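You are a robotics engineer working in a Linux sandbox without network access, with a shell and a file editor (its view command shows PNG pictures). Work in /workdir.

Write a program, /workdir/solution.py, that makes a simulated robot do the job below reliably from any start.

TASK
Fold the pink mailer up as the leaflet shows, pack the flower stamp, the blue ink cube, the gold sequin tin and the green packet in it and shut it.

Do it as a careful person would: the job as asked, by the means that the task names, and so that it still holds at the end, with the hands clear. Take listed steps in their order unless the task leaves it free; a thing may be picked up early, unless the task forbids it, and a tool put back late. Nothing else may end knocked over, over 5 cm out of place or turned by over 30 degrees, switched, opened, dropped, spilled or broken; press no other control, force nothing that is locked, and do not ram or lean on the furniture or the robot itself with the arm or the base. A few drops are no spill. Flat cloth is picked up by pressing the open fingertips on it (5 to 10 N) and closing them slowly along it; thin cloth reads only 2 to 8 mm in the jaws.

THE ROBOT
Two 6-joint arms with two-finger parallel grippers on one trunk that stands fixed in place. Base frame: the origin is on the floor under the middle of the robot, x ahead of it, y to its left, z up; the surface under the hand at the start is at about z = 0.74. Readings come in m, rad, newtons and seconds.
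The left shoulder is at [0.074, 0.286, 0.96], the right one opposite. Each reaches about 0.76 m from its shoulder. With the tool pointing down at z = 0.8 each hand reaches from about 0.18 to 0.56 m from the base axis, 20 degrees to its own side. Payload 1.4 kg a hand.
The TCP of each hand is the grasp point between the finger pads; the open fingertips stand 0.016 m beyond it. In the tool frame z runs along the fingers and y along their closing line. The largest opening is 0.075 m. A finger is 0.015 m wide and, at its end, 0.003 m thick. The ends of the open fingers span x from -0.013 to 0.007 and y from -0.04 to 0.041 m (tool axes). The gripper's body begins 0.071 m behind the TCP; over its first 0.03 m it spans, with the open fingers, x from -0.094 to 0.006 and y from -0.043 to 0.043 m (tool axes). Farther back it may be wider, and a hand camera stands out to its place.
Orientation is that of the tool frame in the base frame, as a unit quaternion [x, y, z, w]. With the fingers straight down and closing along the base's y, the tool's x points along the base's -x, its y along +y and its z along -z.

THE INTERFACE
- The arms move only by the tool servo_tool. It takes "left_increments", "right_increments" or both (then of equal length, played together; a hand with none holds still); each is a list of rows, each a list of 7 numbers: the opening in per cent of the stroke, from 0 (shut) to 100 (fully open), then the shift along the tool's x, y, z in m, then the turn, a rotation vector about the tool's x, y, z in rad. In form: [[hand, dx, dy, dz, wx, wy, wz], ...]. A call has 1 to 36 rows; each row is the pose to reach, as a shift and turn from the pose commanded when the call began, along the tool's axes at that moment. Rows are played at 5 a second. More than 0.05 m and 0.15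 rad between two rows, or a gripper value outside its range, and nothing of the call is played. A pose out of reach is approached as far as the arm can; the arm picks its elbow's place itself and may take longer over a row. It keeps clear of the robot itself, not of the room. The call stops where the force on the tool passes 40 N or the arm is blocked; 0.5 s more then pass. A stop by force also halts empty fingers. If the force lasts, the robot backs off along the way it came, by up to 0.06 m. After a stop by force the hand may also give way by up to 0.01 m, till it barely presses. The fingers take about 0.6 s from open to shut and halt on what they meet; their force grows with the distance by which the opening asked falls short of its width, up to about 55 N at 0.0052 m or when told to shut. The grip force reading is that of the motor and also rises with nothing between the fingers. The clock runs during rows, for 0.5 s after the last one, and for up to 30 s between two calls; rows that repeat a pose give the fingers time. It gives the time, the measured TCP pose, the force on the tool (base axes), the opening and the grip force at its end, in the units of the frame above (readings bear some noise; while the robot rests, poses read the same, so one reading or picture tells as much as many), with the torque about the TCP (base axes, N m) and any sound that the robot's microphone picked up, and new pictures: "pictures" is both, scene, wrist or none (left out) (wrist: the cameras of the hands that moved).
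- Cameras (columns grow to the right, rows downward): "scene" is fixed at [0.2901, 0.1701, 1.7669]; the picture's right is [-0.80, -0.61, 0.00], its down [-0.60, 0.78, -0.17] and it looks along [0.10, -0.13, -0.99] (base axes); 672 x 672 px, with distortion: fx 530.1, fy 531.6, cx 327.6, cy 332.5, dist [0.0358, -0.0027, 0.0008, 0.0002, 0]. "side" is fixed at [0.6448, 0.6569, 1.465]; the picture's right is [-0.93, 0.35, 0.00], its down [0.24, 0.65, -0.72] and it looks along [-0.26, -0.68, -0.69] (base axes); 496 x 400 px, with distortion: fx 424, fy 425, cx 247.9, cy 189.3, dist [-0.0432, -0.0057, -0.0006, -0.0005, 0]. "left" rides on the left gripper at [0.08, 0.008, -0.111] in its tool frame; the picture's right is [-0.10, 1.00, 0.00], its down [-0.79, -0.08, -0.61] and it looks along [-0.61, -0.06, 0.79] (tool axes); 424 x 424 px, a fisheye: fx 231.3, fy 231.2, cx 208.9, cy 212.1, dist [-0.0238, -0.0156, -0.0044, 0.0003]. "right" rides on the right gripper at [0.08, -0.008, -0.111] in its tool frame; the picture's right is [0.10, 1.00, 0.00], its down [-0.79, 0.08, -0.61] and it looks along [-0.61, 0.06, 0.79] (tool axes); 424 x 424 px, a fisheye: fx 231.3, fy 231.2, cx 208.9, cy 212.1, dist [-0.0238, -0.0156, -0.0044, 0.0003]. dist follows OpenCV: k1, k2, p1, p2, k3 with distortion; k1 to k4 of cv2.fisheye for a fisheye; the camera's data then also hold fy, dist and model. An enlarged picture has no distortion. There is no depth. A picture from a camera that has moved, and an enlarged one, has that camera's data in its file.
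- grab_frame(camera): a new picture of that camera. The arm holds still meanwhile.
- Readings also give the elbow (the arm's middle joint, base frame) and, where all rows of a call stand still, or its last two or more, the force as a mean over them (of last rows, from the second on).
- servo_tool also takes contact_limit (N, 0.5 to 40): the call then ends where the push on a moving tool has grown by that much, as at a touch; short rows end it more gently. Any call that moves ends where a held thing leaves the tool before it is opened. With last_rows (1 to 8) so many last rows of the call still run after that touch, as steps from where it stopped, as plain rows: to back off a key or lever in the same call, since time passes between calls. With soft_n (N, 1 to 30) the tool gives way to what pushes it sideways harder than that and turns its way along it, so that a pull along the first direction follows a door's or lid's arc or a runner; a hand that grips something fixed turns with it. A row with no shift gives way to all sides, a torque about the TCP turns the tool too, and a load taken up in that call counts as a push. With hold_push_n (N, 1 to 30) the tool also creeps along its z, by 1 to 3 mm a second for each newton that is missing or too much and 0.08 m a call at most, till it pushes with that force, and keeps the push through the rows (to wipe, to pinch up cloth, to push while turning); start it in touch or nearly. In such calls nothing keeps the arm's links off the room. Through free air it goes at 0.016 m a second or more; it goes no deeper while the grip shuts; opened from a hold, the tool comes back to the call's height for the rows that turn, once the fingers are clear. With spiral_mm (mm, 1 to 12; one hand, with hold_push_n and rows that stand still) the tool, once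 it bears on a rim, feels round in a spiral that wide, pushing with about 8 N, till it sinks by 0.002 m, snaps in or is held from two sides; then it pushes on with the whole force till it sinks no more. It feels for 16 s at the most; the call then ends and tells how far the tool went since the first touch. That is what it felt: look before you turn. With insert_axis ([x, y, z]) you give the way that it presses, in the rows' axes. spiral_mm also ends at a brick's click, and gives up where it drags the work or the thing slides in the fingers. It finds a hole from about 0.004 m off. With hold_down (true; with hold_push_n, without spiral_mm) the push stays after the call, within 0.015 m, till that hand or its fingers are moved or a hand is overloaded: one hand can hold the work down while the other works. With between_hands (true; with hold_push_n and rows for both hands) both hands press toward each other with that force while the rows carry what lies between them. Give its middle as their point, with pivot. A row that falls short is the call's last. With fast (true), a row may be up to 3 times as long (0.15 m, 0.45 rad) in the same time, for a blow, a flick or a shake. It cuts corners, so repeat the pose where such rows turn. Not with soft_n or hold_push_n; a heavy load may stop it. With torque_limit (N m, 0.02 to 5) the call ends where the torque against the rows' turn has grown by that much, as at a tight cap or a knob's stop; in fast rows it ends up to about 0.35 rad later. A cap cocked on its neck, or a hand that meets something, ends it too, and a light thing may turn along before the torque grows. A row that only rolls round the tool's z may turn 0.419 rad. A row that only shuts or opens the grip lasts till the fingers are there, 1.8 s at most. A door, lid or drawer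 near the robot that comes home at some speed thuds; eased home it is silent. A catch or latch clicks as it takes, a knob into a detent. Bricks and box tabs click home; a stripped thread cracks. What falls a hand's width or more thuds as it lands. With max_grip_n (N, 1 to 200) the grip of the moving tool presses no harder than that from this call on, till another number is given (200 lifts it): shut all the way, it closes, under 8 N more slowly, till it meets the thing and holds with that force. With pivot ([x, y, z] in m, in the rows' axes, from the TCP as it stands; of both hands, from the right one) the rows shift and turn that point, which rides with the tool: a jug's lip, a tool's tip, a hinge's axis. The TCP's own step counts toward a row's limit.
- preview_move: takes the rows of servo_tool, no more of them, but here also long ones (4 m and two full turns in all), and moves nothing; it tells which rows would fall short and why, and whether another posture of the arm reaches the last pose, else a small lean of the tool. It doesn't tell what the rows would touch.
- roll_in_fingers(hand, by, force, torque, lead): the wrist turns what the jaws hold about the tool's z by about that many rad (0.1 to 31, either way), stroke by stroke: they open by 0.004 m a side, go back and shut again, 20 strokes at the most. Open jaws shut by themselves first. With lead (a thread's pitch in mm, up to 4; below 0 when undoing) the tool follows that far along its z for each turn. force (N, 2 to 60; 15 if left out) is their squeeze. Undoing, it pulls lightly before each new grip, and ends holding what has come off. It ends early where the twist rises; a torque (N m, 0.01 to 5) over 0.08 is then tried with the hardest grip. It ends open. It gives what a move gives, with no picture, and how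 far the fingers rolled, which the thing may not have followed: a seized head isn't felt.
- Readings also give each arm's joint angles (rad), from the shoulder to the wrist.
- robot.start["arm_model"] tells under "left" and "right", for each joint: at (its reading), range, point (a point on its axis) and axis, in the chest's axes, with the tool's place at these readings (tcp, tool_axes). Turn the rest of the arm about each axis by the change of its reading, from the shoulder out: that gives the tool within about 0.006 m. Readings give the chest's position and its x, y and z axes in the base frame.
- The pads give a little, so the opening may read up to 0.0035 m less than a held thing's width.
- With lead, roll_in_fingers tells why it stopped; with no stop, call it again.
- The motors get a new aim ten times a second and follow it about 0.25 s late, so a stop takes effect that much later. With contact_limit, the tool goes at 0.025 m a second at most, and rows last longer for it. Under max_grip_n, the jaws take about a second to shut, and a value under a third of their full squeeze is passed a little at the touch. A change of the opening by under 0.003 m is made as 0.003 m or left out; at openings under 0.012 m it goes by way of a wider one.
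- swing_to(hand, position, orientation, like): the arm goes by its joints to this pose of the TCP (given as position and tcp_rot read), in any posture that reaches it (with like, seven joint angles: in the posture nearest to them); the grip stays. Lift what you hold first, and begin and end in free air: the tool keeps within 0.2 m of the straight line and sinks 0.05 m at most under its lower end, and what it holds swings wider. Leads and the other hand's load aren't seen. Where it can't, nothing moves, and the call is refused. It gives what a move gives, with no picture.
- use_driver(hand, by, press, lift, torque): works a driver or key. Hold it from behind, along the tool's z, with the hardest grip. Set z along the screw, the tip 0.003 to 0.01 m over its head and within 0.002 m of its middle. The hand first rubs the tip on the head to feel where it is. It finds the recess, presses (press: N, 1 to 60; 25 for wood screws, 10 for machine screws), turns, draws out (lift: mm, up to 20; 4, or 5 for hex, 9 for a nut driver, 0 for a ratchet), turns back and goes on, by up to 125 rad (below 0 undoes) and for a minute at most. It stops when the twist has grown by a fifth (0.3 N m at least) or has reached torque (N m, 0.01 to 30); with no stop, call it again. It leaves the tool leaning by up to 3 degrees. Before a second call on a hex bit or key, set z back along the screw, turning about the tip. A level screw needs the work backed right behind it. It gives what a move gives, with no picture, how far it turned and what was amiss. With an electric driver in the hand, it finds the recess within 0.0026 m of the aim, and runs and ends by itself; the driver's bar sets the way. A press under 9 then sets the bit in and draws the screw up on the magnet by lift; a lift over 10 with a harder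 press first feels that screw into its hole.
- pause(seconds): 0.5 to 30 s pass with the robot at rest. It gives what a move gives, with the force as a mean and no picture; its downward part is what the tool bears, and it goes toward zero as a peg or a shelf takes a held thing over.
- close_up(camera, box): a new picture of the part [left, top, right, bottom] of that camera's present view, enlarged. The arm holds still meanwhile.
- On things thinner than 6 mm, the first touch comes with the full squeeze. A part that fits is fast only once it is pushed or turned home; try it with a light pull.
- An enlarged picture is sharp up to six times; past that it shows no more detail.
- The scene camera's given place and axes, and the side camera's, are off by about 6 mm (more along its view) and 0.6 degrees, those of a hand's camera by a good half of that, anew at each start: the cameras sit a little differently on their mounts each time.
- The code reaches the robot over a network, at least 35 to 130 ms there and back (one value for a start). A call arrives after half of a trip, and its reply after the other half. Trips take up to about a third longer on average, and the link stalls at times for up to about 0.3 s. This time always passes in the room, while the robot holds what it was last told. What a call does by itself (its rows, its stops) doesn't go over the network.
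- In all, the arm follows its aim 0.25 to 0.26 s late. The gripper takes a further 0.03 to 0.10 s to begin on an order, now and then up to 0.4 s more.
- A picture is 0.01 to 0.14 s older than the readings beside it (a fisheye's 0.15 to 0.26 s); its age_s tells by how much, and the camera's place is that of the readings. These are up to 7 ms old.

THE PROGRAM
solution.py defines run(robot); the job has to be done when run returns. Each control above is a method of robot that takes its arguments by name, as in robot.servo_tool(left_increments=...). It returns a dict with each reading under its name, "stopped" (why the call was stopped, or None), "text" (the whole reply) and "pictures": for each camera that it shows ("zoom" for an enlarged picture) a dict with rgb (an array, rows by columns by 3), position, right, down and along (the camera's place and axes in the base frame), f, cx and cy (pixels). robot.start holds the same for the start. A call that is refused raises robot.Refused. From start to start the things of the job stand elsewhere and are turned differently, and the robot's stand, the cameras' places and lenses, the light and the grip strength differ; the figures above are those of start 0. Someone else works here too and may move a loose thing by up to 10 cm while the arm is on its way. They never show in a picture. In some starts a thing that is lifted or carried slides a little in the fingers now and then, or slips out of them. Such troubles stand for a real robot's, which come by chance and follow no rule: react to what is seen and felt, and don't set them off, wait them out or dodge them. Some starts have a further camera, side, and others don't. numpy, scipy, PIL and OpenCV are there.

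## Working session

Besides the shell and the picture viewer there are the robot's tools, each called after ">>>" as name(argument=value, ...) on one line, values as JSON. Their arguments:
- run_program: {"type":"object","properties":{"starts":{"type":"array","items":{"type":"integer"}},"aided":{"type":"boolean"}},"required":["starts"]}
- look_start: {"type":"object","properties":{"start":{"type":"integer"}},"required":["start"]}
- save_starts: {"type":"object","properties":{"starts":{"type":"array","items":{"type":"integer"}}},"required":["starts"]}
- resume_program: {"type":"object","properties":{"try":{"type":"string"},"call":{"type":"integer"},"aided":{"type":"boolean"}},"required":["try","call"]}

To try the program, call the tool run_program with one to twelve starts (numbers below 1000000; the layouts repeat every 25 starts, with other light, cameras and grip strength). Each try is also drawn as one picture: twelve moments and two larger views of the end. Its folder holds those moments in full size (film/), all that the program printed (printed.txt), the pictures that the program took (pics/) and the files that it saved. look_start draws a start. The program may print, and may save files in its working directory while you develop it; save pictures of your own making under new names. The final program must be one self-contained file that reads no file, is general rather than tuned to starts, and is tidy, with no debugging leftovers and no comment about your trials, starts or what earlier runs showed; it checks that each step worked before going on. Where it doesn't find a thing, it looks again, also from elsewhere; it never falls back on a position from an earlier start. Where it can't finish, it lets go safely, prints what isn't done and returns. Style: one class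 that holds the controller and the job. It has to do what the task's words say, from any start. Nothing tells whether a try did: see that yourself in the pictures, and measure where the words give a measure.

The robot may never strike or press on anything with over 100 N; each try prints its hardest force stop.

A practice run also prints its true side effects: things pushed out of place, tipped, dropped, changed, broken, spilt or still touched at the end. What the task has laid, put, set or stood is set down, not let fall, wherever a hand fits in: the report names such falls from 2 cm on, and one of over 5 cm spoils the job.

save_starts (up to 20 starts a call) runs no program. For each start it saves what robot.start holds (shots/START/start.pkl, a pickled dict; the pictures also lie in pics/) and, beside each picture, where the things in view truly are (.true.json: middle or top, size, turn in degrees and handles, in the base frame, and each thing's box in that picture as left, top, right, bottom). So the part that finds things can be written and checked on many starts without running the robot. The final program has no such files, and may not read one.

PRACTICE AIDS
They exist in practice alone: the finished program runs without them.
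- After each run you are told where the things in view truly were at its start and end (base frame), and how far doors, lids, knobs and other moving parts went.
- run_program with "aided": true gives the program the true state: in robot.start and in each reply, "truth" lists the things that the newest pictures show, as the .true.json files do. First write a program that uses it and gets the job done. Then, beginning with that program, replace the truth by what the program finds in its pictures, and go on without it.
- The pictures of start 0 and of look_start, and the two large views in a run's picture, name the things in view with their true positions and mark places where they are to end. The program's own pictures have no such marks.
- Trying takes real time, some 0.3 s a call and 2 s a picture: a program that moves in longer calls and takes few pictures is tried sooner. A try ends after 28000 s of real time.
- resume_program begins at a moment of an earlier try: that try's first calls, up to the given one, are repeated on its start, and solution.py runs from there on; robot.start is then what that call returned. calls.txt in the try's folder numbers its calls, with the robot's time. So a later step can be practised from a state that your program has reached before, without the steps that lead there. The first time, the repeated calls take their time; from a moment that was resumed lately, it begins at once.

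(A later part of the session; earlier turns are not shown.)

View /workdir/runs/134_start4021/film.png

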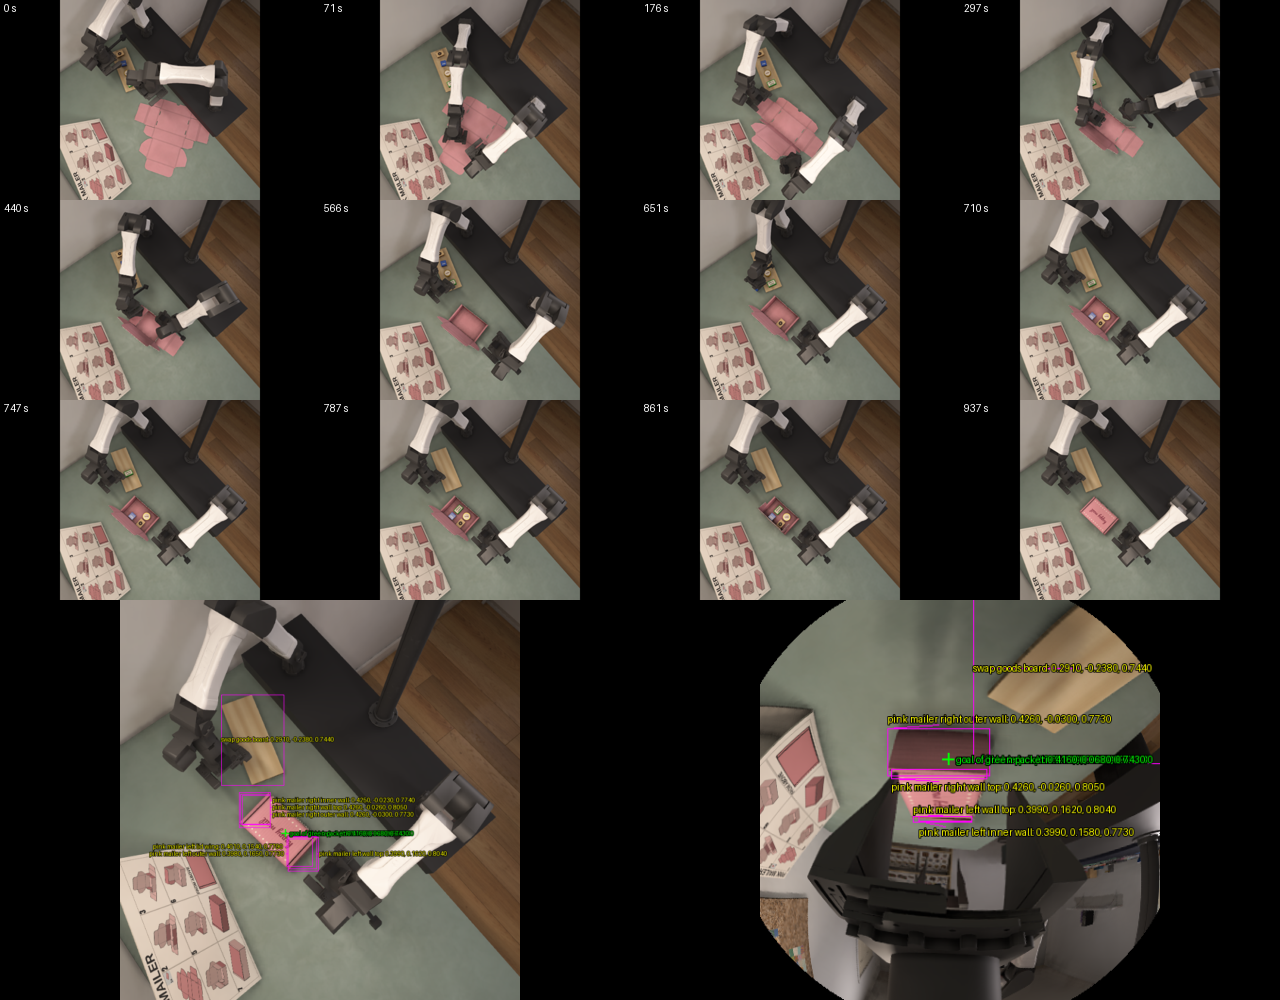

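```bash
cd /workdir && cat build.sh && wc -l src/*.py && cat src/a_base.py src/a_goods.py src/b_control.py
```

```text
#!/bin/bash
# build.sh            -> final program
# build.sh dev CFG    -> with harness
cd /workdir; cat src/a_base.py src/a_goods.py src/b_control.py src/c_vision.py src/d_fold.py src/e_pack.py src/f_shut.py > final.py
cp final.py solution.py
if [ "$1" = dev ]; then cat dev/harness.py >> solution.py; echo "CFG.update($2)" >> solution.py; fi
python3 -m py_compile solution.py
  378 src/a_base.py
  126 src/a_goods.py
  205 src/b_control.py
  227 src/c_vision.py
  537 src/d_fold.py
  230 src/e_pack.py
  184 src/f_shut.py
 1887 total
"""Folds the pink mailer up, packs the four goods in it and shuts it.

Lengths are in mm, forces in N and angles in degrees (joints and the state
estimate are in radians). The mailer's frame has its origin on the table under
the middle of its base, x toward the lid and y to the left. Waypoints in that
frame are written for the left hand and are mirrored for the right one.
"""
import itertools
import re
from types import SimpleNamespace

import cv2
import numpy as np
from scipy.spatial.transform import Rotation

TABLE = 740.0
X, Y, Z = np.eye(3)
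NONE = np.zeros(3)
DOWN = np.diag([-1.0, 1.0, -1.0])
HANDS = ("left", "right")
OTHER = {"left": "right", "right": "left"}
MIRROR = {"left": np.eye(3), "right": np.diag([1.0, -1.0, 1.0])}


# ---------------------------------------------------------------- geometry

def vec(*values):
    return np.array(values, float)


def rotation(vector):
    return cv2.Rodrigues(np.asarray(vector, float))[0]


def rotvec(matrix):
    return Rotation.from_matrix(matrix).as_rotvec()


def Rx(angle):
    return rotation(X * np.radians(angle))


def Ry(angle):
    return rotation(Y * np.radians(angle))


def Rz(angle):
    return rotation(Z * np.radians(angle))


def bearing(vector):
    return np.degrees(np.arctan2(vector[1], vector[0]))


def wrapped(angle):
    return (angle + 180) % 360 - 180


def sweep(first, last, pitch):
    """Values from first to last, no more than pitch apart."""
    return np.linspace(first, last, int(np.ceil(abs(last - first) / pitch)) + 1)


def arc(hinge, flat, angle, radius, behind=0.0):
    """A point on, or behind, a flap that lay along flat and has risen by angle."""
    c, s = np.cos(np.radians(angle)), np.sin(np.radians(angle))
    return hinge + radius * (flat * c + Z * s) + behind * (flat * s - Z * c)


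def at(tip=None, turn=None, gap=None, push=None):
    """A waypoint: place, turn from fingers-down, opening and force. None keeps the last."""
    return tuple(None if part is None else np.asarray(part, float) for part in (tip, turn, gap, push))


def table_pose(x, y, heading):
    return vec(x, y, TABLE), Rz(heading)


# -------------------------------------------------------------- the mailer

def blank_panels():
    """Each panel of the die-cut blank with its parent, hinge and outline."""
    def flipped(points):
        return [(x, -y) for x, y in points][::-1]

    notch = [(-124.3 + 11 * np.cos(a), 11 * np.sin(a)) for a in np.radians(sweep(90, -90, 30))]
    corner = [(277.5 + 22 * np.sin(a), 60.2 + 22 * np.cos(a)) for a in np.radians(sweep(90, 0, 22.5))]
    halves = {
        "base": (None, 0.0, 1, [(61.5, 98.2), (-61.5, 98.2)]),
        "front": ("base", -61.5, 1, [(-61.5, 94.8), (-124.3, 94.8)] + notch[:4]),
        "back": ("base", 61.5, -1, [(124.7, 94.8), (61.5, 94.8)]),
        "lid": ("back", 124.7, -1, [(243.8, 87.4), (124.7, 87.4)]),
        "tuck": ("lid", 243.8, -1, corner[::-1] + [(243.8, 82.2)]),
    }
    sides = {
        "front_ear": ("front", [(-122, 94.8), (-64.3, 94.8), (-64.3, 148), (-68, 152), (-106, 152), (-120, 127)]),
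        "back_ear": ("back", [(64.3, 94.8), (122, 94.8), (120, 127), (106, 152), (68, 152), (64.3, 148)]),
        "outer": ("base", [(-61.5, 98.2), (61.5, 98.2), (62.8, 105), (62.8, 161.3), (-62.8, 161.3), (-62.8, 105)]),
        "top": ("outer", [(-58.7, 161.3), (58.7, 161.3), (58.4, 168.1), (-58.4, 168.1)]),
        "inner": ("top", [(-58.4, 168.1), (58.4, 168.1), (55.8, 228.5), (44.5, 228.5), (42.5, 231.5), (22.5, 231.5),
                          (20.5, 228.5), (-20.5, 228.5), (-22.5, 231.5), (-42.5, 231.5), (-44.5, 228.5),
                          (-55.8, 228.5)]),
        "wing": ("lid", [(127, 87.4), (236, 87.4), (217.5, 140.5), (177, 140.5), (163, 132.5), (151, 124),
                         (139, 112.5), (132, 104), (128, 96)]),
    }
    panels = {name: panel(parent, vec(x, 0, 1.5), sign * Y, half + flipped(half))
              for name, (parent, x, sign, half) in halves.items()}
    for hand, sign in zip(HANDS, (1, -1)):
        for name, (parent, points) in sides.items():
            panels[f"{hand}_{name}"] = panel(f"{hand}_{parent}" if parent in sides else parent,
                                             vec(0, sign * points[0][1], 1.5), sign * X,
                                             points if sign > 0 else flipped(points))
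    return panels


def panel(parent, hinge, axis, points):
    """A panel, with points along its rim and the outward direction at each."""
    corners = np.c_[np.array(points, float), np.full(len(points), 1.5)]
    rim, outward, outline = [], [], []
    for a, b in zip(corners, np.roll(corners, -1, 0)):
        length = np.linalg.norm(b - a)
        if length > 0.1:
            count = max(1, round(length / 4))
            rim += [a + (b - a) * (i + 0.5) / count for i in range(count)]
            outward += [np.cross(b - a, Z) / length] * count
            outline += [a + (b - a) * t for t in sweep(0, 1, 15 / length)[:-1]]
    return SimpleNamespace(parent=parent, hinge=hinge, axis=axis, rim=np.array(rim),
                           outward=np.array(outward), outline=np.array(outline))


PANELS = blank_panels()
HINGES = list(PANELS)[1:]
SLOTS = [panel(None, NONE, X, [(x - 12.5, y - 2.2), (x - 12.5, y + 2.2), (x + 12.5, y + 2.2), (x + 12.5, y - 2.2)])
         for x in (-32.5, 32.5) for y in (-91.4, 91.4)]
FRONT_HINGE, BACK_HINGE = PANELS["front"].hinge, PANELS["back"].hinge
SIDE_HINGE, WING_HINGE = PANELS["left_outer"].hinge, PANELS["left_wing"].hinge


def hangs_on(name, hinge):
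    return name is not None and (name == hinge or hangs_on(PANELS[name].parent, hinge))


def panel_pose(name, **angles):
    """The turn and shift that take a panel from the flat blank to its folded place."""
    flap = PANELS[name]
    if flap.parent is None:
        return np.eye(3), NONE
    turn, shift = panel_pose(flap.parent, **angles)
    fold = rotation(flap.axis * np.radians(angles.get(name, 0.0)))
    return turn @ fold, turn @ (flap.hinge - fold @ flap.hinge) + shift


def on_panel(name, point, **angles):
    turn, shift = panel_pose(name, **angles)
    return turn @ point + shift


def on_lid(lid, above=0.0):
    return on_panel("lid", vec(208.8, -5, -above), back=90.5, lid=lid)


def on_tuck(lid, tuck, radius, above=0.0):
    return on_panel("tuck", vec(243.8 + radius, -5, -above), back=90.5, lid=lid, tuck=tuck)


def span(near, far, push):
    """The waypoint with a fingertip at each of two points of the lid."""
    across = far - near
    return at((near + far) / 2, Ry(-bearing(across[::2])) @ Rz(-90) @ Ry(-35), np.linalg.norm(across), push)


def pressing(lid, force, above=0.0):
    return span(on_lid(lid, above) - Ry(-8) @ X * 66, on_lid(lid, above), -force * Z)


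def crease_torque(angle, rest):
    """What it takes, in N mm, to bend a crease of the lid from its rest to an angle."""
    return 2.7 * min(angle - rest + 18, 0.45 * angle + 25)


# ---------------------------------------------------------------- the arms

FULL_GAP = 75.0
TIP, HEEL, PAD = vec(0, 0, 16), vec(6, 0, 16), vec(-5, 0, 2)
JOINT_STIFFNESS = vec(180, 280, 110, 11.5, 14, 9) * 1000
LINK_MASSES = vec(1.5, 1.0, 0.45, 0.4, 0.7)
MOVING_JOINTS = [0, 1, 3, 4, 5, 6]


def arm_chain(model, chest):
    def joints(key):
        return np.array(model[key], float)[MOVING_JOINTS]

    axes = joints("axis")
    return SimpleNamespace(at=joints("at"), range=joints("range"), points=1000 * (joints("point") + chest),
                           axes=axes / np.linalg.norm(axes, axis=1)[:, None],
                           tcp=1000 * (np.array(model["tcp"]) + chest),
                           turn=Rotation.from_matrix(np.array(model["tool_axes"]).T).as_matrix())


def forward(chain, joints):
    """The tool's place and turn, and a point and the axis of each joint."""
    turn, shift, points, axes = np.eye(3), NONE, [], []
    for point, axis, change in zip(chain.points, chain.axes, joints - chain.at):
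        points.append(turn @ point + shift)
        axes.append(turn @ axis)
        step = rotation(axis * change)
        shift = shift + turn @ (point - step @ point)
        turn = turn @ step
    return turn @ chain.tcp + shift, turn @ chain.turn, np.array(points), np.array(axes)


def inverse(chain, place, turn, joints, sag, spot):
    """Joints that bring a spot of the tool to a pose, and what is missed. The turn gives way first."""
    low, high = chain.range[:, 0] + 0.03, chain.range[:, 1] - 0.03
    low[2] = 0.55
    low, high = low + sag, high + sag
    for weight in (200.0, 15.0):
        for _ in range(25):
            tcp, now, points, axes = forward(chain, joints)
            here = tcp + now @ spot
            error = np.r_[place - here, weight * cv2.Rodrigues(turn @ now.T)[0].ravel()]
            if np.linalg.norm(error) < 0.1:
                return joints, 0.0, 0.0
            jacobian = np.c_[np.cross(axes, here - points), weight * axes].T
            free, damping = np.ones(6, bool), 2.5e-4 * weight ** 2 + error @ error
            for _ in range(3):
                used = jacobian * free
                change = np.linalg.solve(used.T @ used + damping * np.eye(6), used.T @ error)
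                stuck = ((joints <= low) & (change < 0)) | ((joints >= high) & (change > 0))
                if not (stuck & free).any():
                    break
                free &= ~stuck
            joints = np.clip(joints + change * min(1, 0.3 / (abs(change).max() + 1e-12)), low, high)
            if abs(change).max() < 1e-3:
                break
    return joints, np.linalg.norm(error[:3]), np.degrees(np.linalg.norm(error[3:]) / weight)


def weight_torques(chain, joints):
    """What the arm's own weight asks of joints two to five, in N m."""
    tcp, turn, points, axes = forward(chain, joints)
    middles = np.vstack([(points[1:4] + points[2:5]) / 2, points[4], tcp + turn @ vec(-44, 0, -90)])
    levers = [LINK_MASSES[j - 1:] @ (middles[j - 1:] - points[j]) for j in range(1, 5)]
    return -0.00981 * np.cross(axes[1:5], levers)[:, 2]


def pad_corner(turn, side, gap):
    """The lowest corner of the fingertip that stands on the given side."""
    tool = turn @ DOWN
    return vec(6 if tool[2, 0] < 0 else -4.9, np.sign(tool[:, 1] @ side) * gap / 2, 16)


# ------------------------------------------------------------ the estimate

# Per arm: shift and turn of its mount, joint offsets, sag, shift and turn of its camera.
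ARM_STATE = {"left": 0, "right": 21}
SCENE_STATE, BOX_STATE = 42, 48
HINGE_STATE = {name: 54 + i for i, name in enumerate(HINGES)}
STATE_SIZE = 54 + len(HINGES)


def first_estimate():
    state = np.zeros(STATE_SIZE)
    for first in ARM_STATE.values():
        state[first + 11:first + 15] = 0.0005, 0.0018, 0.008, 0.012
    state[BOX_STATE + 2] = TABLE
    arm = np.r_[8, 8, 4, np.radians([0.3, 0.6, 1, 1, 1, 2.5, 2.5, 2.5]), 0.001, 0.0015, 0.005, 0.008,
                4, 4, 4, np.radians([0.3] * 3)]
    spread = np.r_[arm, arm, 6, 6, 9, np.radians([0.6] * 3), 100, 100, 0.1, 1e-4, 1e-4, 0.3, [1e-3] * len(HINGES)]
    return state, np.diag(spread ** 2)


def robust_step(jacobian, misses, weight, scale, prior, pull):
    """One Gauss-Newton step with Cauchy weights; gives the step and the information after it."""
    step = np.zeros(jacobian.shape[1])
    for _ in range(5):
        weights = weight / (scale ** 2 + (misses - jacobian @ step) ** 2)
        information = jacobian.T @ (jacobian * weights[:, None]) + prior
        step = np.linalg.solve(information, jacobian.T @ (weights * misses) - prior @ pull)
    return step, information


# ---------------------------------------------------------------- pictures

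def project(view, points):
    x, y, z = ((np.reshape(points, (-1, 3)) - view["place"]) @ view["axes"]).T
    dist = view.get("dist")
    if view.get("model") == "fisheye":
        radius = np.hypot(x, y) + 1e-12
        angle = np.minimum(np.arctan2(radius, z), 1.35)
        scale = angle * np.polyval([*dist[::-1], 1], angle ** 2) / radius
        x, y = x * scale, y * scale
    else:
        x, y = x / np.maximum(z, 5), y / np.maximum(z, 5)
        if dist is not None:
            r2 = x * x + y * y
            scale = np.polyval([dist[4], dist[1], dist[0], 1], r2)
            x, y = (x * scale + 2 * dist[2] * x * y + dist[3] * (r2 + 2 * x * x),
                    y * scale + 2 * dist[3] * x * y + dist[2] * (r2 + 2 * y * y))
    return np.c_[view["f"] * x + view["cx"], view.get("fy", view["f"]) * y + view["cy"]]


def sample(image, pixels, outside=np.nan):
    pixels = pixels.astype(np.float32)
    return cv2.remap(image, pixels[..., 0], pixels[..., 1], cv2.INTER_LINEAR, borderValue=outside)


def from_above(view, image, xs, ys, height, outside=0.0):
    """An image laid out on a level grid, rows along x and columns along y."""
    grid = np.stack(np.meshgrid(xs, ys, [height], indexing="ij"), -1)
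    return sample(image, project(view, grid).reshape(len(xs), len(ys), 2), outside)


def fill(mask, pixels, value=1):
    cv2.fillPoly(mask, [np.round(np.clip(pixels, -3e3, 3e3) * 8).astype(np.int32)], value, cv2.LINE_8, 3)


def image_normals(view, points, along):
    """The pixels of points on an edge, and the edge's normal there."""
    pixels = project(view, points)
    tangent = project(view, points + along) - pixels
    return pixels, tangent[:, ::-1] * vec(1, -1) / (np.linalg.norm(tangent, axis=1)[:, None] + 1e-9)


def finger_edges(gap):
    """Points on the outline of the fingertips, the way each edge runs, and which finger it is of."""
    edges = [((6, 0, 16), (-4.9, 0, 16), 4), ((-4.9, 0, 16), (-16, 0, 4), 8), ((-16, 0, 4), (-26.6, 0, -13), 12),
             ((6, 2.9, 16), (6, 0, 16), 3), ((6, 7.66, -10.9), (6, 2.9, 16), 12),
             ((6, 15.6, -30), (6, 7.66, -10.9), 12)]
    points = np.vstack([a + np.outer(np.linspace(0.15, 0.85, n), np.subtract(b, a)) for a, b, n in edges])
    along = np.vstack([np.tile(np.subtract(b, a) / 100, (n, 1)) for a, b, n in edges])
    points, flip = points + Y * gap / 2, MIRROR["right"]
    return np.r_[points, points @ flip], np.r_[along, along @ flip], np.repeat([1, -1], len(points))


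def silhouette(view, poses):
    """The mask of the posed panels in a view."""
    mask = np.zeros(view["pink"].shape, np.uint8)
    for name, (turn, shift) in poses.items():
        outline = PANELS[name].outline @ turn.T + shift
        for face in (-1.5, 0, 1.5):
            fill(mask, project(view, outline + face * turn[:, 2]))
< truncated lines 360-448 >
...], np.float32)
    blocks, marks = ([(outline @ Rz(yaw).T, colour) for outline, colour in parts] for parts in (shape.blocks, shape.marks))
    blocks.sort(key=lambda block: block[0].mean(0) @ foot)
    sides = [(np.vstack([outline, outline + foot]), np.add(colour, SHADE)) for outline, colour in blocks]
    for outline, colour in sides + blocks + marks:
        pixels = outline[:, 1::-1] * 3 / pitch + 3 * half + 1
        fill(image, cv2.convexHull(pixels.astype(np.float32))[:, 0], tuple(colour))
    return cv2.GaussianBlur(cv2.resize(image, None, fx=1 / 3, fy=1 / 3, interpolation=cv2.INTER_AREA), (0, 0), 2.4 / pitch)


def match_good(view, shape, support, middle, reach, pitch, yaws):
    """The place around middle where a good fits a view best, with the share of its looks that is seen there."""
    xs, ys = (middle[i] + np.arange(-reach - 36, reach + 37, pitch) for i in range(2))
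    above = cv2.GaussianBlur(from_above(view, view["tints"], xs, ys, TABLE + support + shape.height), (0, 0), 1.2 / pitch)
    foot = (view["place"] - middle) * (1, 1, 0) * shape.height / (view["place"][2] - TABLE - support)
    models = [likeness(shape, yaw, support, foot, pitch) for yaw in yaws]
    half = len(models[0]) // 2
    mean, square = (cv2.blur(image, models[0].shape[:2])[half:-half, half:-half] for image in (above, above ** 2))
    off_colour = ((mean - models[0].mean((0, 1)))[..., :2] ** 2).sum(2)
    spread = np.sqrt((square - mean ** 2).sum(2) + 0.3 * off_colour + 0.003)
    scores = np.array([cv2.matchTemplate(above, model, cv2.TM_CCOEFF) / np.sqrt(model.var((0, 1)).sum())
                       for model in models]) / spread / (2 * half + 1) ** 2
    k, i, j = np.unravel_index(scores.argmax(), scores.shape)
    body = abs(models[k] - SUPPORTS[support]).sum(2) > 0.2
    miss = (above[i:i + len(body), j:j + len(body)] - models[k])[body].mean(0)
    return SimpleNamespace(share=scores[k, i, j], off_colour=np.hypot(*miss[:2]), shape=shape, yaw=yaws[k],
                           place=vec(xs[i + half], ys[j + half], TABLE + support))


def support_at(view, place):
    """The height of what lies round a place, told by its colour."""
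    ring = sample(view["tints"], project(view, place + disc(80))[None], 0.0)[0]
    return min(SUPPORTS, key=lambda support: np.median(np.linalg.norm((ring - SUPPORTS[support])[:, :2], axis=1)))


def in_sight(view, places):
    sight = np.inf if view["camera"] == "scene" else 330
    return [place for place in places if np.linalg.norm((place - view["place"])[:2]) < sight]


def locate(view, shape, middles, reach=100):
    """The best fit of a good within reach of any of some places."""
    period = 180 * len(shape.blocks)
    rough = [match_good(view, shape, support, middle, reach, 3.0, range(0, period, 20))
             for middle in middles for support in SUPPORTS]
    rough.sort(key=lambda one: -one.share)
    return max((match_good(view, shape, support_at(view, one.place), one.place, 18, 1.0, range(0, period, 5))
                for one in rough[:3]), key=lambda one: one.share)


def borne_out(found, views):
    """How well a good's pose fits the three viewpoints that show it best."""
    shares = {}
    for view in views:
        match = match_good(view, found.shape, found.place[2] - TABLE, found.place, 8, 2.0, [found.yaw])
        viewpoint = tuple(view["place"] // 20)
        shares[viewpoint] = max(match.share - 1.5 * match.off_colour, shares.get(viewpoint, 0.0))
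    return sum(sorted(shares.values())[-3:]) / 3


def hand_clearance(tip, turn, gap, points):
    """How far some points stay from the blocks that make up fingers, gripper and camera."""
    blocks = [((-20, 6), gap / 2 + 6, (0, 29)), ((-60, 6), gap / 2 + 12, (29, 42)), ((-92, 6), gap / 2 + 16, (42, 87)),
              ((-94, 35), 43, (87, 235)), ((0, 107), 25, (118, 140))]
    local = (points - tip) @ turn * (1, 1, -1)
    return min(np.maximum(vec(xs[0], -y, zs[0]) - local, local - vec(xs[1], y, zs[1])).max(1).min()
               for xs, y, zs in blocks)


WHOLE_TABLE = [vec(x, y, TABLE) for x in (240, 430, 620) for y in range(-500, 600, 190)]
ASIDE = {"left": at((300, 400, 980), DOWN, FULL_GAP), "right": at((280, -330, 980), DOWN, FULL_GAP)}
AHEAD = {"left": at((460, 400, 940), Ry(-15) @ DOWN, FULL_GAP), "right": at((470, -350, 940), Ry(-15) @ DOWN, FULL_GAP)}
ABOVE = {"right": at((360, 40, 890), Rz(8) @ DOWN, FULL_GAP)}


class Packer:
    """Drives the two arms, keeps an estimate of them and of the mailer, and does the job."""

    def __init__(self, robot):
        self.robot = robot
        self.reading = dict(robot.start)
        chest = np.array(robot.start["chest position"])
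        self.chains = {hand: arm_chain(robot.start["arm_model"][hand], chest) for hand in HANDS}
        self.state, self.covariance = first_estimate()
        self.joints, self.sent, self.pushes, self.astray = {}, {}, {}, set()
        self.gaps = {hand: FULL_GAP for hand in HANDS}
        self.spots = {hand: TIP for hand in HANDS}
        self.lose_command()
        self.clicks, self.swaying = 0, False
        self.locked = set()
        self.room = None
        self.places = {}
        self.goods = {}
        self.set_in = set()

    # ------------------------------------------------------------ readings

    def call(self, name, **arguments):
        try:
            reply = getattr(self.robot, name)(**arguments)
        except self.robot.Refused as refusal:
            raise RuntimeError(f"{name} was refused: {refusal}") from refusal
        self.reading.update(reply)
        self.clicks += str(reply.get("heard")).count("click")
        self.swaying = name in ("servo_tool", "swing_to")
        return reply

    def read_joints(self, hand):
        return np.array(self.reading[f"{hand}_joint angles"], float)[MOVING_JOINTS]

    def read_pose(self, hand):
        return (1000 * np.array(self.reading[f"{hand}_position"]),
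                Rotation.from_quat(self.reading[f"{hand}_tcp_rot"]).as_matrix())

    def gap(self, hand):
        return 1000 * self.reading[f"{hand}_finger_gap"]

    def borne(self, hand):
        """The upward force on a hand."""
        return self.reading[f"{hand}_contact_force"][2]

    # ----------------------------------------- where the hands truly stand

    def sag(self, hand, torques, state):
        arm = state[ARM_STATE[hand]:]
        return np.r_[0, arm[6:11]] + np.r_[0, arm[11:15] * torques, 0]

    def tool_pose(self, hand, joints, state=None, torques=None):
        """The true pose of a tool whose motors read these joints."""
        state = self.state if state is None else state
        chain, arm = self.chains[hand], state[ARM_STATE[hand]:]
        torques = weight_torques(chain, joints) if torques is None else torques
        tcp, turn = forward(chain, joints + self.sag(hand, torques, state))[:2]
        mount = rotation(arm[3:6])
        return mount @ (tcp - chain.points[0]) + chain.points[0] + arm[:3], mount @ turn

    def solve(self, hand, place, turn, joints):
        """Motor angles that truly bring the hand's spot to a pose, and what is missed."""
        chain, arm = self.chains[hand], self.state[ARM_STATE[hand]:]
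        back = rotation(arm[3:6]).T
        sag = self.sag(hand, weight_torques(chain, joints), self.state)
        place = back @ (place - chain.points[0] - arm[:3]) + chain.points[0]
        joints, short, askew = inverse(chain, place, back @ turn, joints + sag, sag, self.spots[hand])
        return joints - self.sag(hand, weight_torques(chain, joints - sag), self.state), short, askew

    def aim(self, hand):
        tcp, turn = self.tool_pose(hand, self.joints[hand])
        return tcp + turn @ self.spots[hand], turn

    def spot(self, hand):
        tcp, turn = self.tool_pose(hand, self.read_joints(hand))
        return tcp + turn @ self.spots[hand], turn

    def use(self, hand, spot):
        """Names the point of the tool that the next waypoints are for."""
        self.spots[hand] = MIRROR[hand] @ spot

    def local(self, hand, point):
        origin, axes = self.box_pose()
        return (point - origin) @ axes @ MIRROR[hand]

    def in_base(self, hand, waypoint, pose=None):
        origin, axes = pose or self.box_pose()
        axes = axes @ MIRROR[hand]
        tip, turn, gap, push = waypoint
        return at(None if tip is None else origin + axes @ tip,
                  None if turn is None else axes @ turn @ MIRROR[hand] @ DOWN,
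                  gap, None if push is None else axes @ push)

    def reaches(self, hand, place, turn, spare=15.0):
        """Whether a pose in the base frame is within easy reach, with the wrist clear of the trunk."""
        outward = Rz(bearing(place - self.chains[hand].points[0])) @ X
        easy = vec(np.radians(bearing(outward)), 0.7, 1.6, 0.9, 1.57, 0.0)
        _, short, askew = self.solve(hand, place + spare * outward, turn, easy)
        return short < 1 and askew < 0.5 and (place - 190 * turn[:, 2])[0] > 205

    def posture(self, hand, tips, turns):
        """The first of some turns with which the hand reaches all the tips."""
        for turn in turns:
            if all(self.reaches(hand, *self.in_base(hand, at(tip, turn))[:2]) for tip in tips):
                return turn
        raise RuntimeError(f"the {hand} hand does not reach the mailer")

    # -------------------------------------------------------------- moving

    def lose_command(self):
        """Goes on from the readings where the commanded pose is not known."""
        for hand in HANDS:
            self.joints[hand], self.sent[hand] = self.read_joints(hand), self.read_pose(hand)
            self.pushes[hand] = NONE
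            self.astray.add(hand)

    def regain_command(self, hand):
        """Makes the commanded pose known again. The hand must be in free air."""
        if hand in self.astray:
            tcp, turn = forward(self.chains[hand], self.joints[hand])[:2]
            self.call("swing_to", hand=hand, position=(tcp / 1000).tolist(),
                      orientation=Rotation.from_matrix(turn).as_quat().tolist())
            self.sent[hand] = tcp, turn
            self.astray.discard(hand)

    def interpolate(self, ways, step, swing):
        """Cuts the hands' ways into rows; the hands pass their waypoints together."""
        now = {hand: (*self.aim(hand), self.gaps[hand], self.pushes[hand]) for hand in ways}
        rows = {hand: [] for hand in ways}
        for waypoints in itertools.zip_longest(*ways.values(), fillvalue=at()):
            goals = {hand: [old if new is None else new for old, new in zip(now[hand], waypoint)]
                     for hand, waypoint in zip(ways, waypoints)}
            changes = {hand: (goal[0] - now[hand][0], rotvec(now[hand][1].T @ goal[1]),
                              goal[2] - now[hand][2], goal[3] - now[hand][3]) for hand, goal in goals.items()}
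            count = max(1, *(int(np.ceil(np.linalg.norm(part) / most - 1e-6)) for change in changes.values()
                             for part, most in zip(change, (step, np.radians(swing), FULL_GAP, 4.0))))
            for hand, (shift, twist, opening, force) in changes.items():
                tip, turn, gap, push = now[hand]
                rows[hand] += [(tip + t * shift, turn @ rotation(t * twist), gap + t * opening, push + t * force)
                               for t in np.arange(1, count + 1) / count]
            now = goals
        return rows

    def commands(self, hand, rows):
        """The pose to command for each row: the soft joints are led by what its force takes."""
        chain, joints, poses = self.chains[hand], self.joints[hand], []
        for tip, turn, gap, push in rows:
            joints, short, askew = self.solve(hand, tip, turn, joints)
            if short > 4 or askew > 25:
                raise RuntimeError(f"a place is out of the {hand} hand's reach")
            tcp, tool, points, axes = forward(chain, joints)
            lead = np.cross(axes, tcp + tool @ self.spots[hand] - points) @ push / JOINT_STIFFNESS
            poses.append((*forward(chain, joints + lead)[:2], float(gap)))
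        return poses, joints

    def play(self, poses, options):
        """Sends poses to the robot, with rows put in between where two lie far apart."""
        rows, last = {hand: [] for hand in poses}, dict(self.sent)
        for row in zip(*poses.values()):
            changes = {hand: (tcp - last[hand][0], rotvec(last[hand][1].T @ turn), gap)
                       for hand, (tcp, turn, gap) in zip(poses, row)}
            count = 1 + max(int(max(np.linalg.norm(shift) / 49, np.linalg.norm(twist) / 0.148))
                            for shift, twist, _ in changes.values())
            for hand, (shift, twist, gap) in changes.items():
                tcp, turn = last[hand]
                rows[hand] += [(tcp + t * shift, turn @ rotation(t * twist), gap) for t in np.arange(1, count + 1) / count]
                last[hand] = rows[hand][-1][:2]
        for first in range(0, len(next(iter(rows.values()))), 36):
            increments = {}
            for hand in rows:
                origin, axes = self.sent[hand]
                increments[f"{hand}_increments"] = [
                    np.r_[np.clip(100 * gap / FULL_GAP, 0, 100), (tcp - origin) @ axes / 1000, rotvec(axes.T @ turn)].tolist()
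                    for tcp, turn, gap in rows[hand][first:first + 36]]
            reply = self.call("servo_tool", **increments, **options)
            if reply["stopped"] and "left the tool" in reply["stopped"]:
                done = first + int(re.search(r"row (\d+)", reply["stopped"]).group(1)) - 1
                self.astray.update(rows)
                self.sent.update({hand: self.read_pose(hand) for hand in rows})
                return self.play({hand: rows[hand][done:] for hand in rows}, options)
            if reply["stopped"] or "out of reach" in reply["text"]:
                self.lose_command()
                raise RuntimeError(reply["stopped"] or "a pose was out of reach")
            self.sent.update({hand: rows[hand][first:first + 36][-1][:2] for hand in rows})

    def travel(self, ways, step=25.0, swing=6.3, dwell=0, grip=None):
        """Moves hands through waypoints in the base frame."""
        rows = self.interpolate(ways, step, swing)
        plans = {hand: self.commands(hand, rows[hand]) for hand in rows}
        for hand in rows:
            self.joints[hand], self.gaps[hand], self.pushes[hand] = plans[hand][1], *rows[hand][-1][2:]
        self.play({hand: poses + poses[-1:] * dwell for hand, (poses, _) in plans.items()},
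                  {} if grip is None else {"max_grip_n": grip})

    def together(self, ways, **options):
        self.travel({hand: [self.in_base(hand, waypoint) for waypoint in way] for hand, way in ways.items()}, **options)

    def go(self, hand, *way, **options):
        self.together({hand: way}, **options)

    def wait(self, seconds):
        self.call("pause", seconds=seconds)
```

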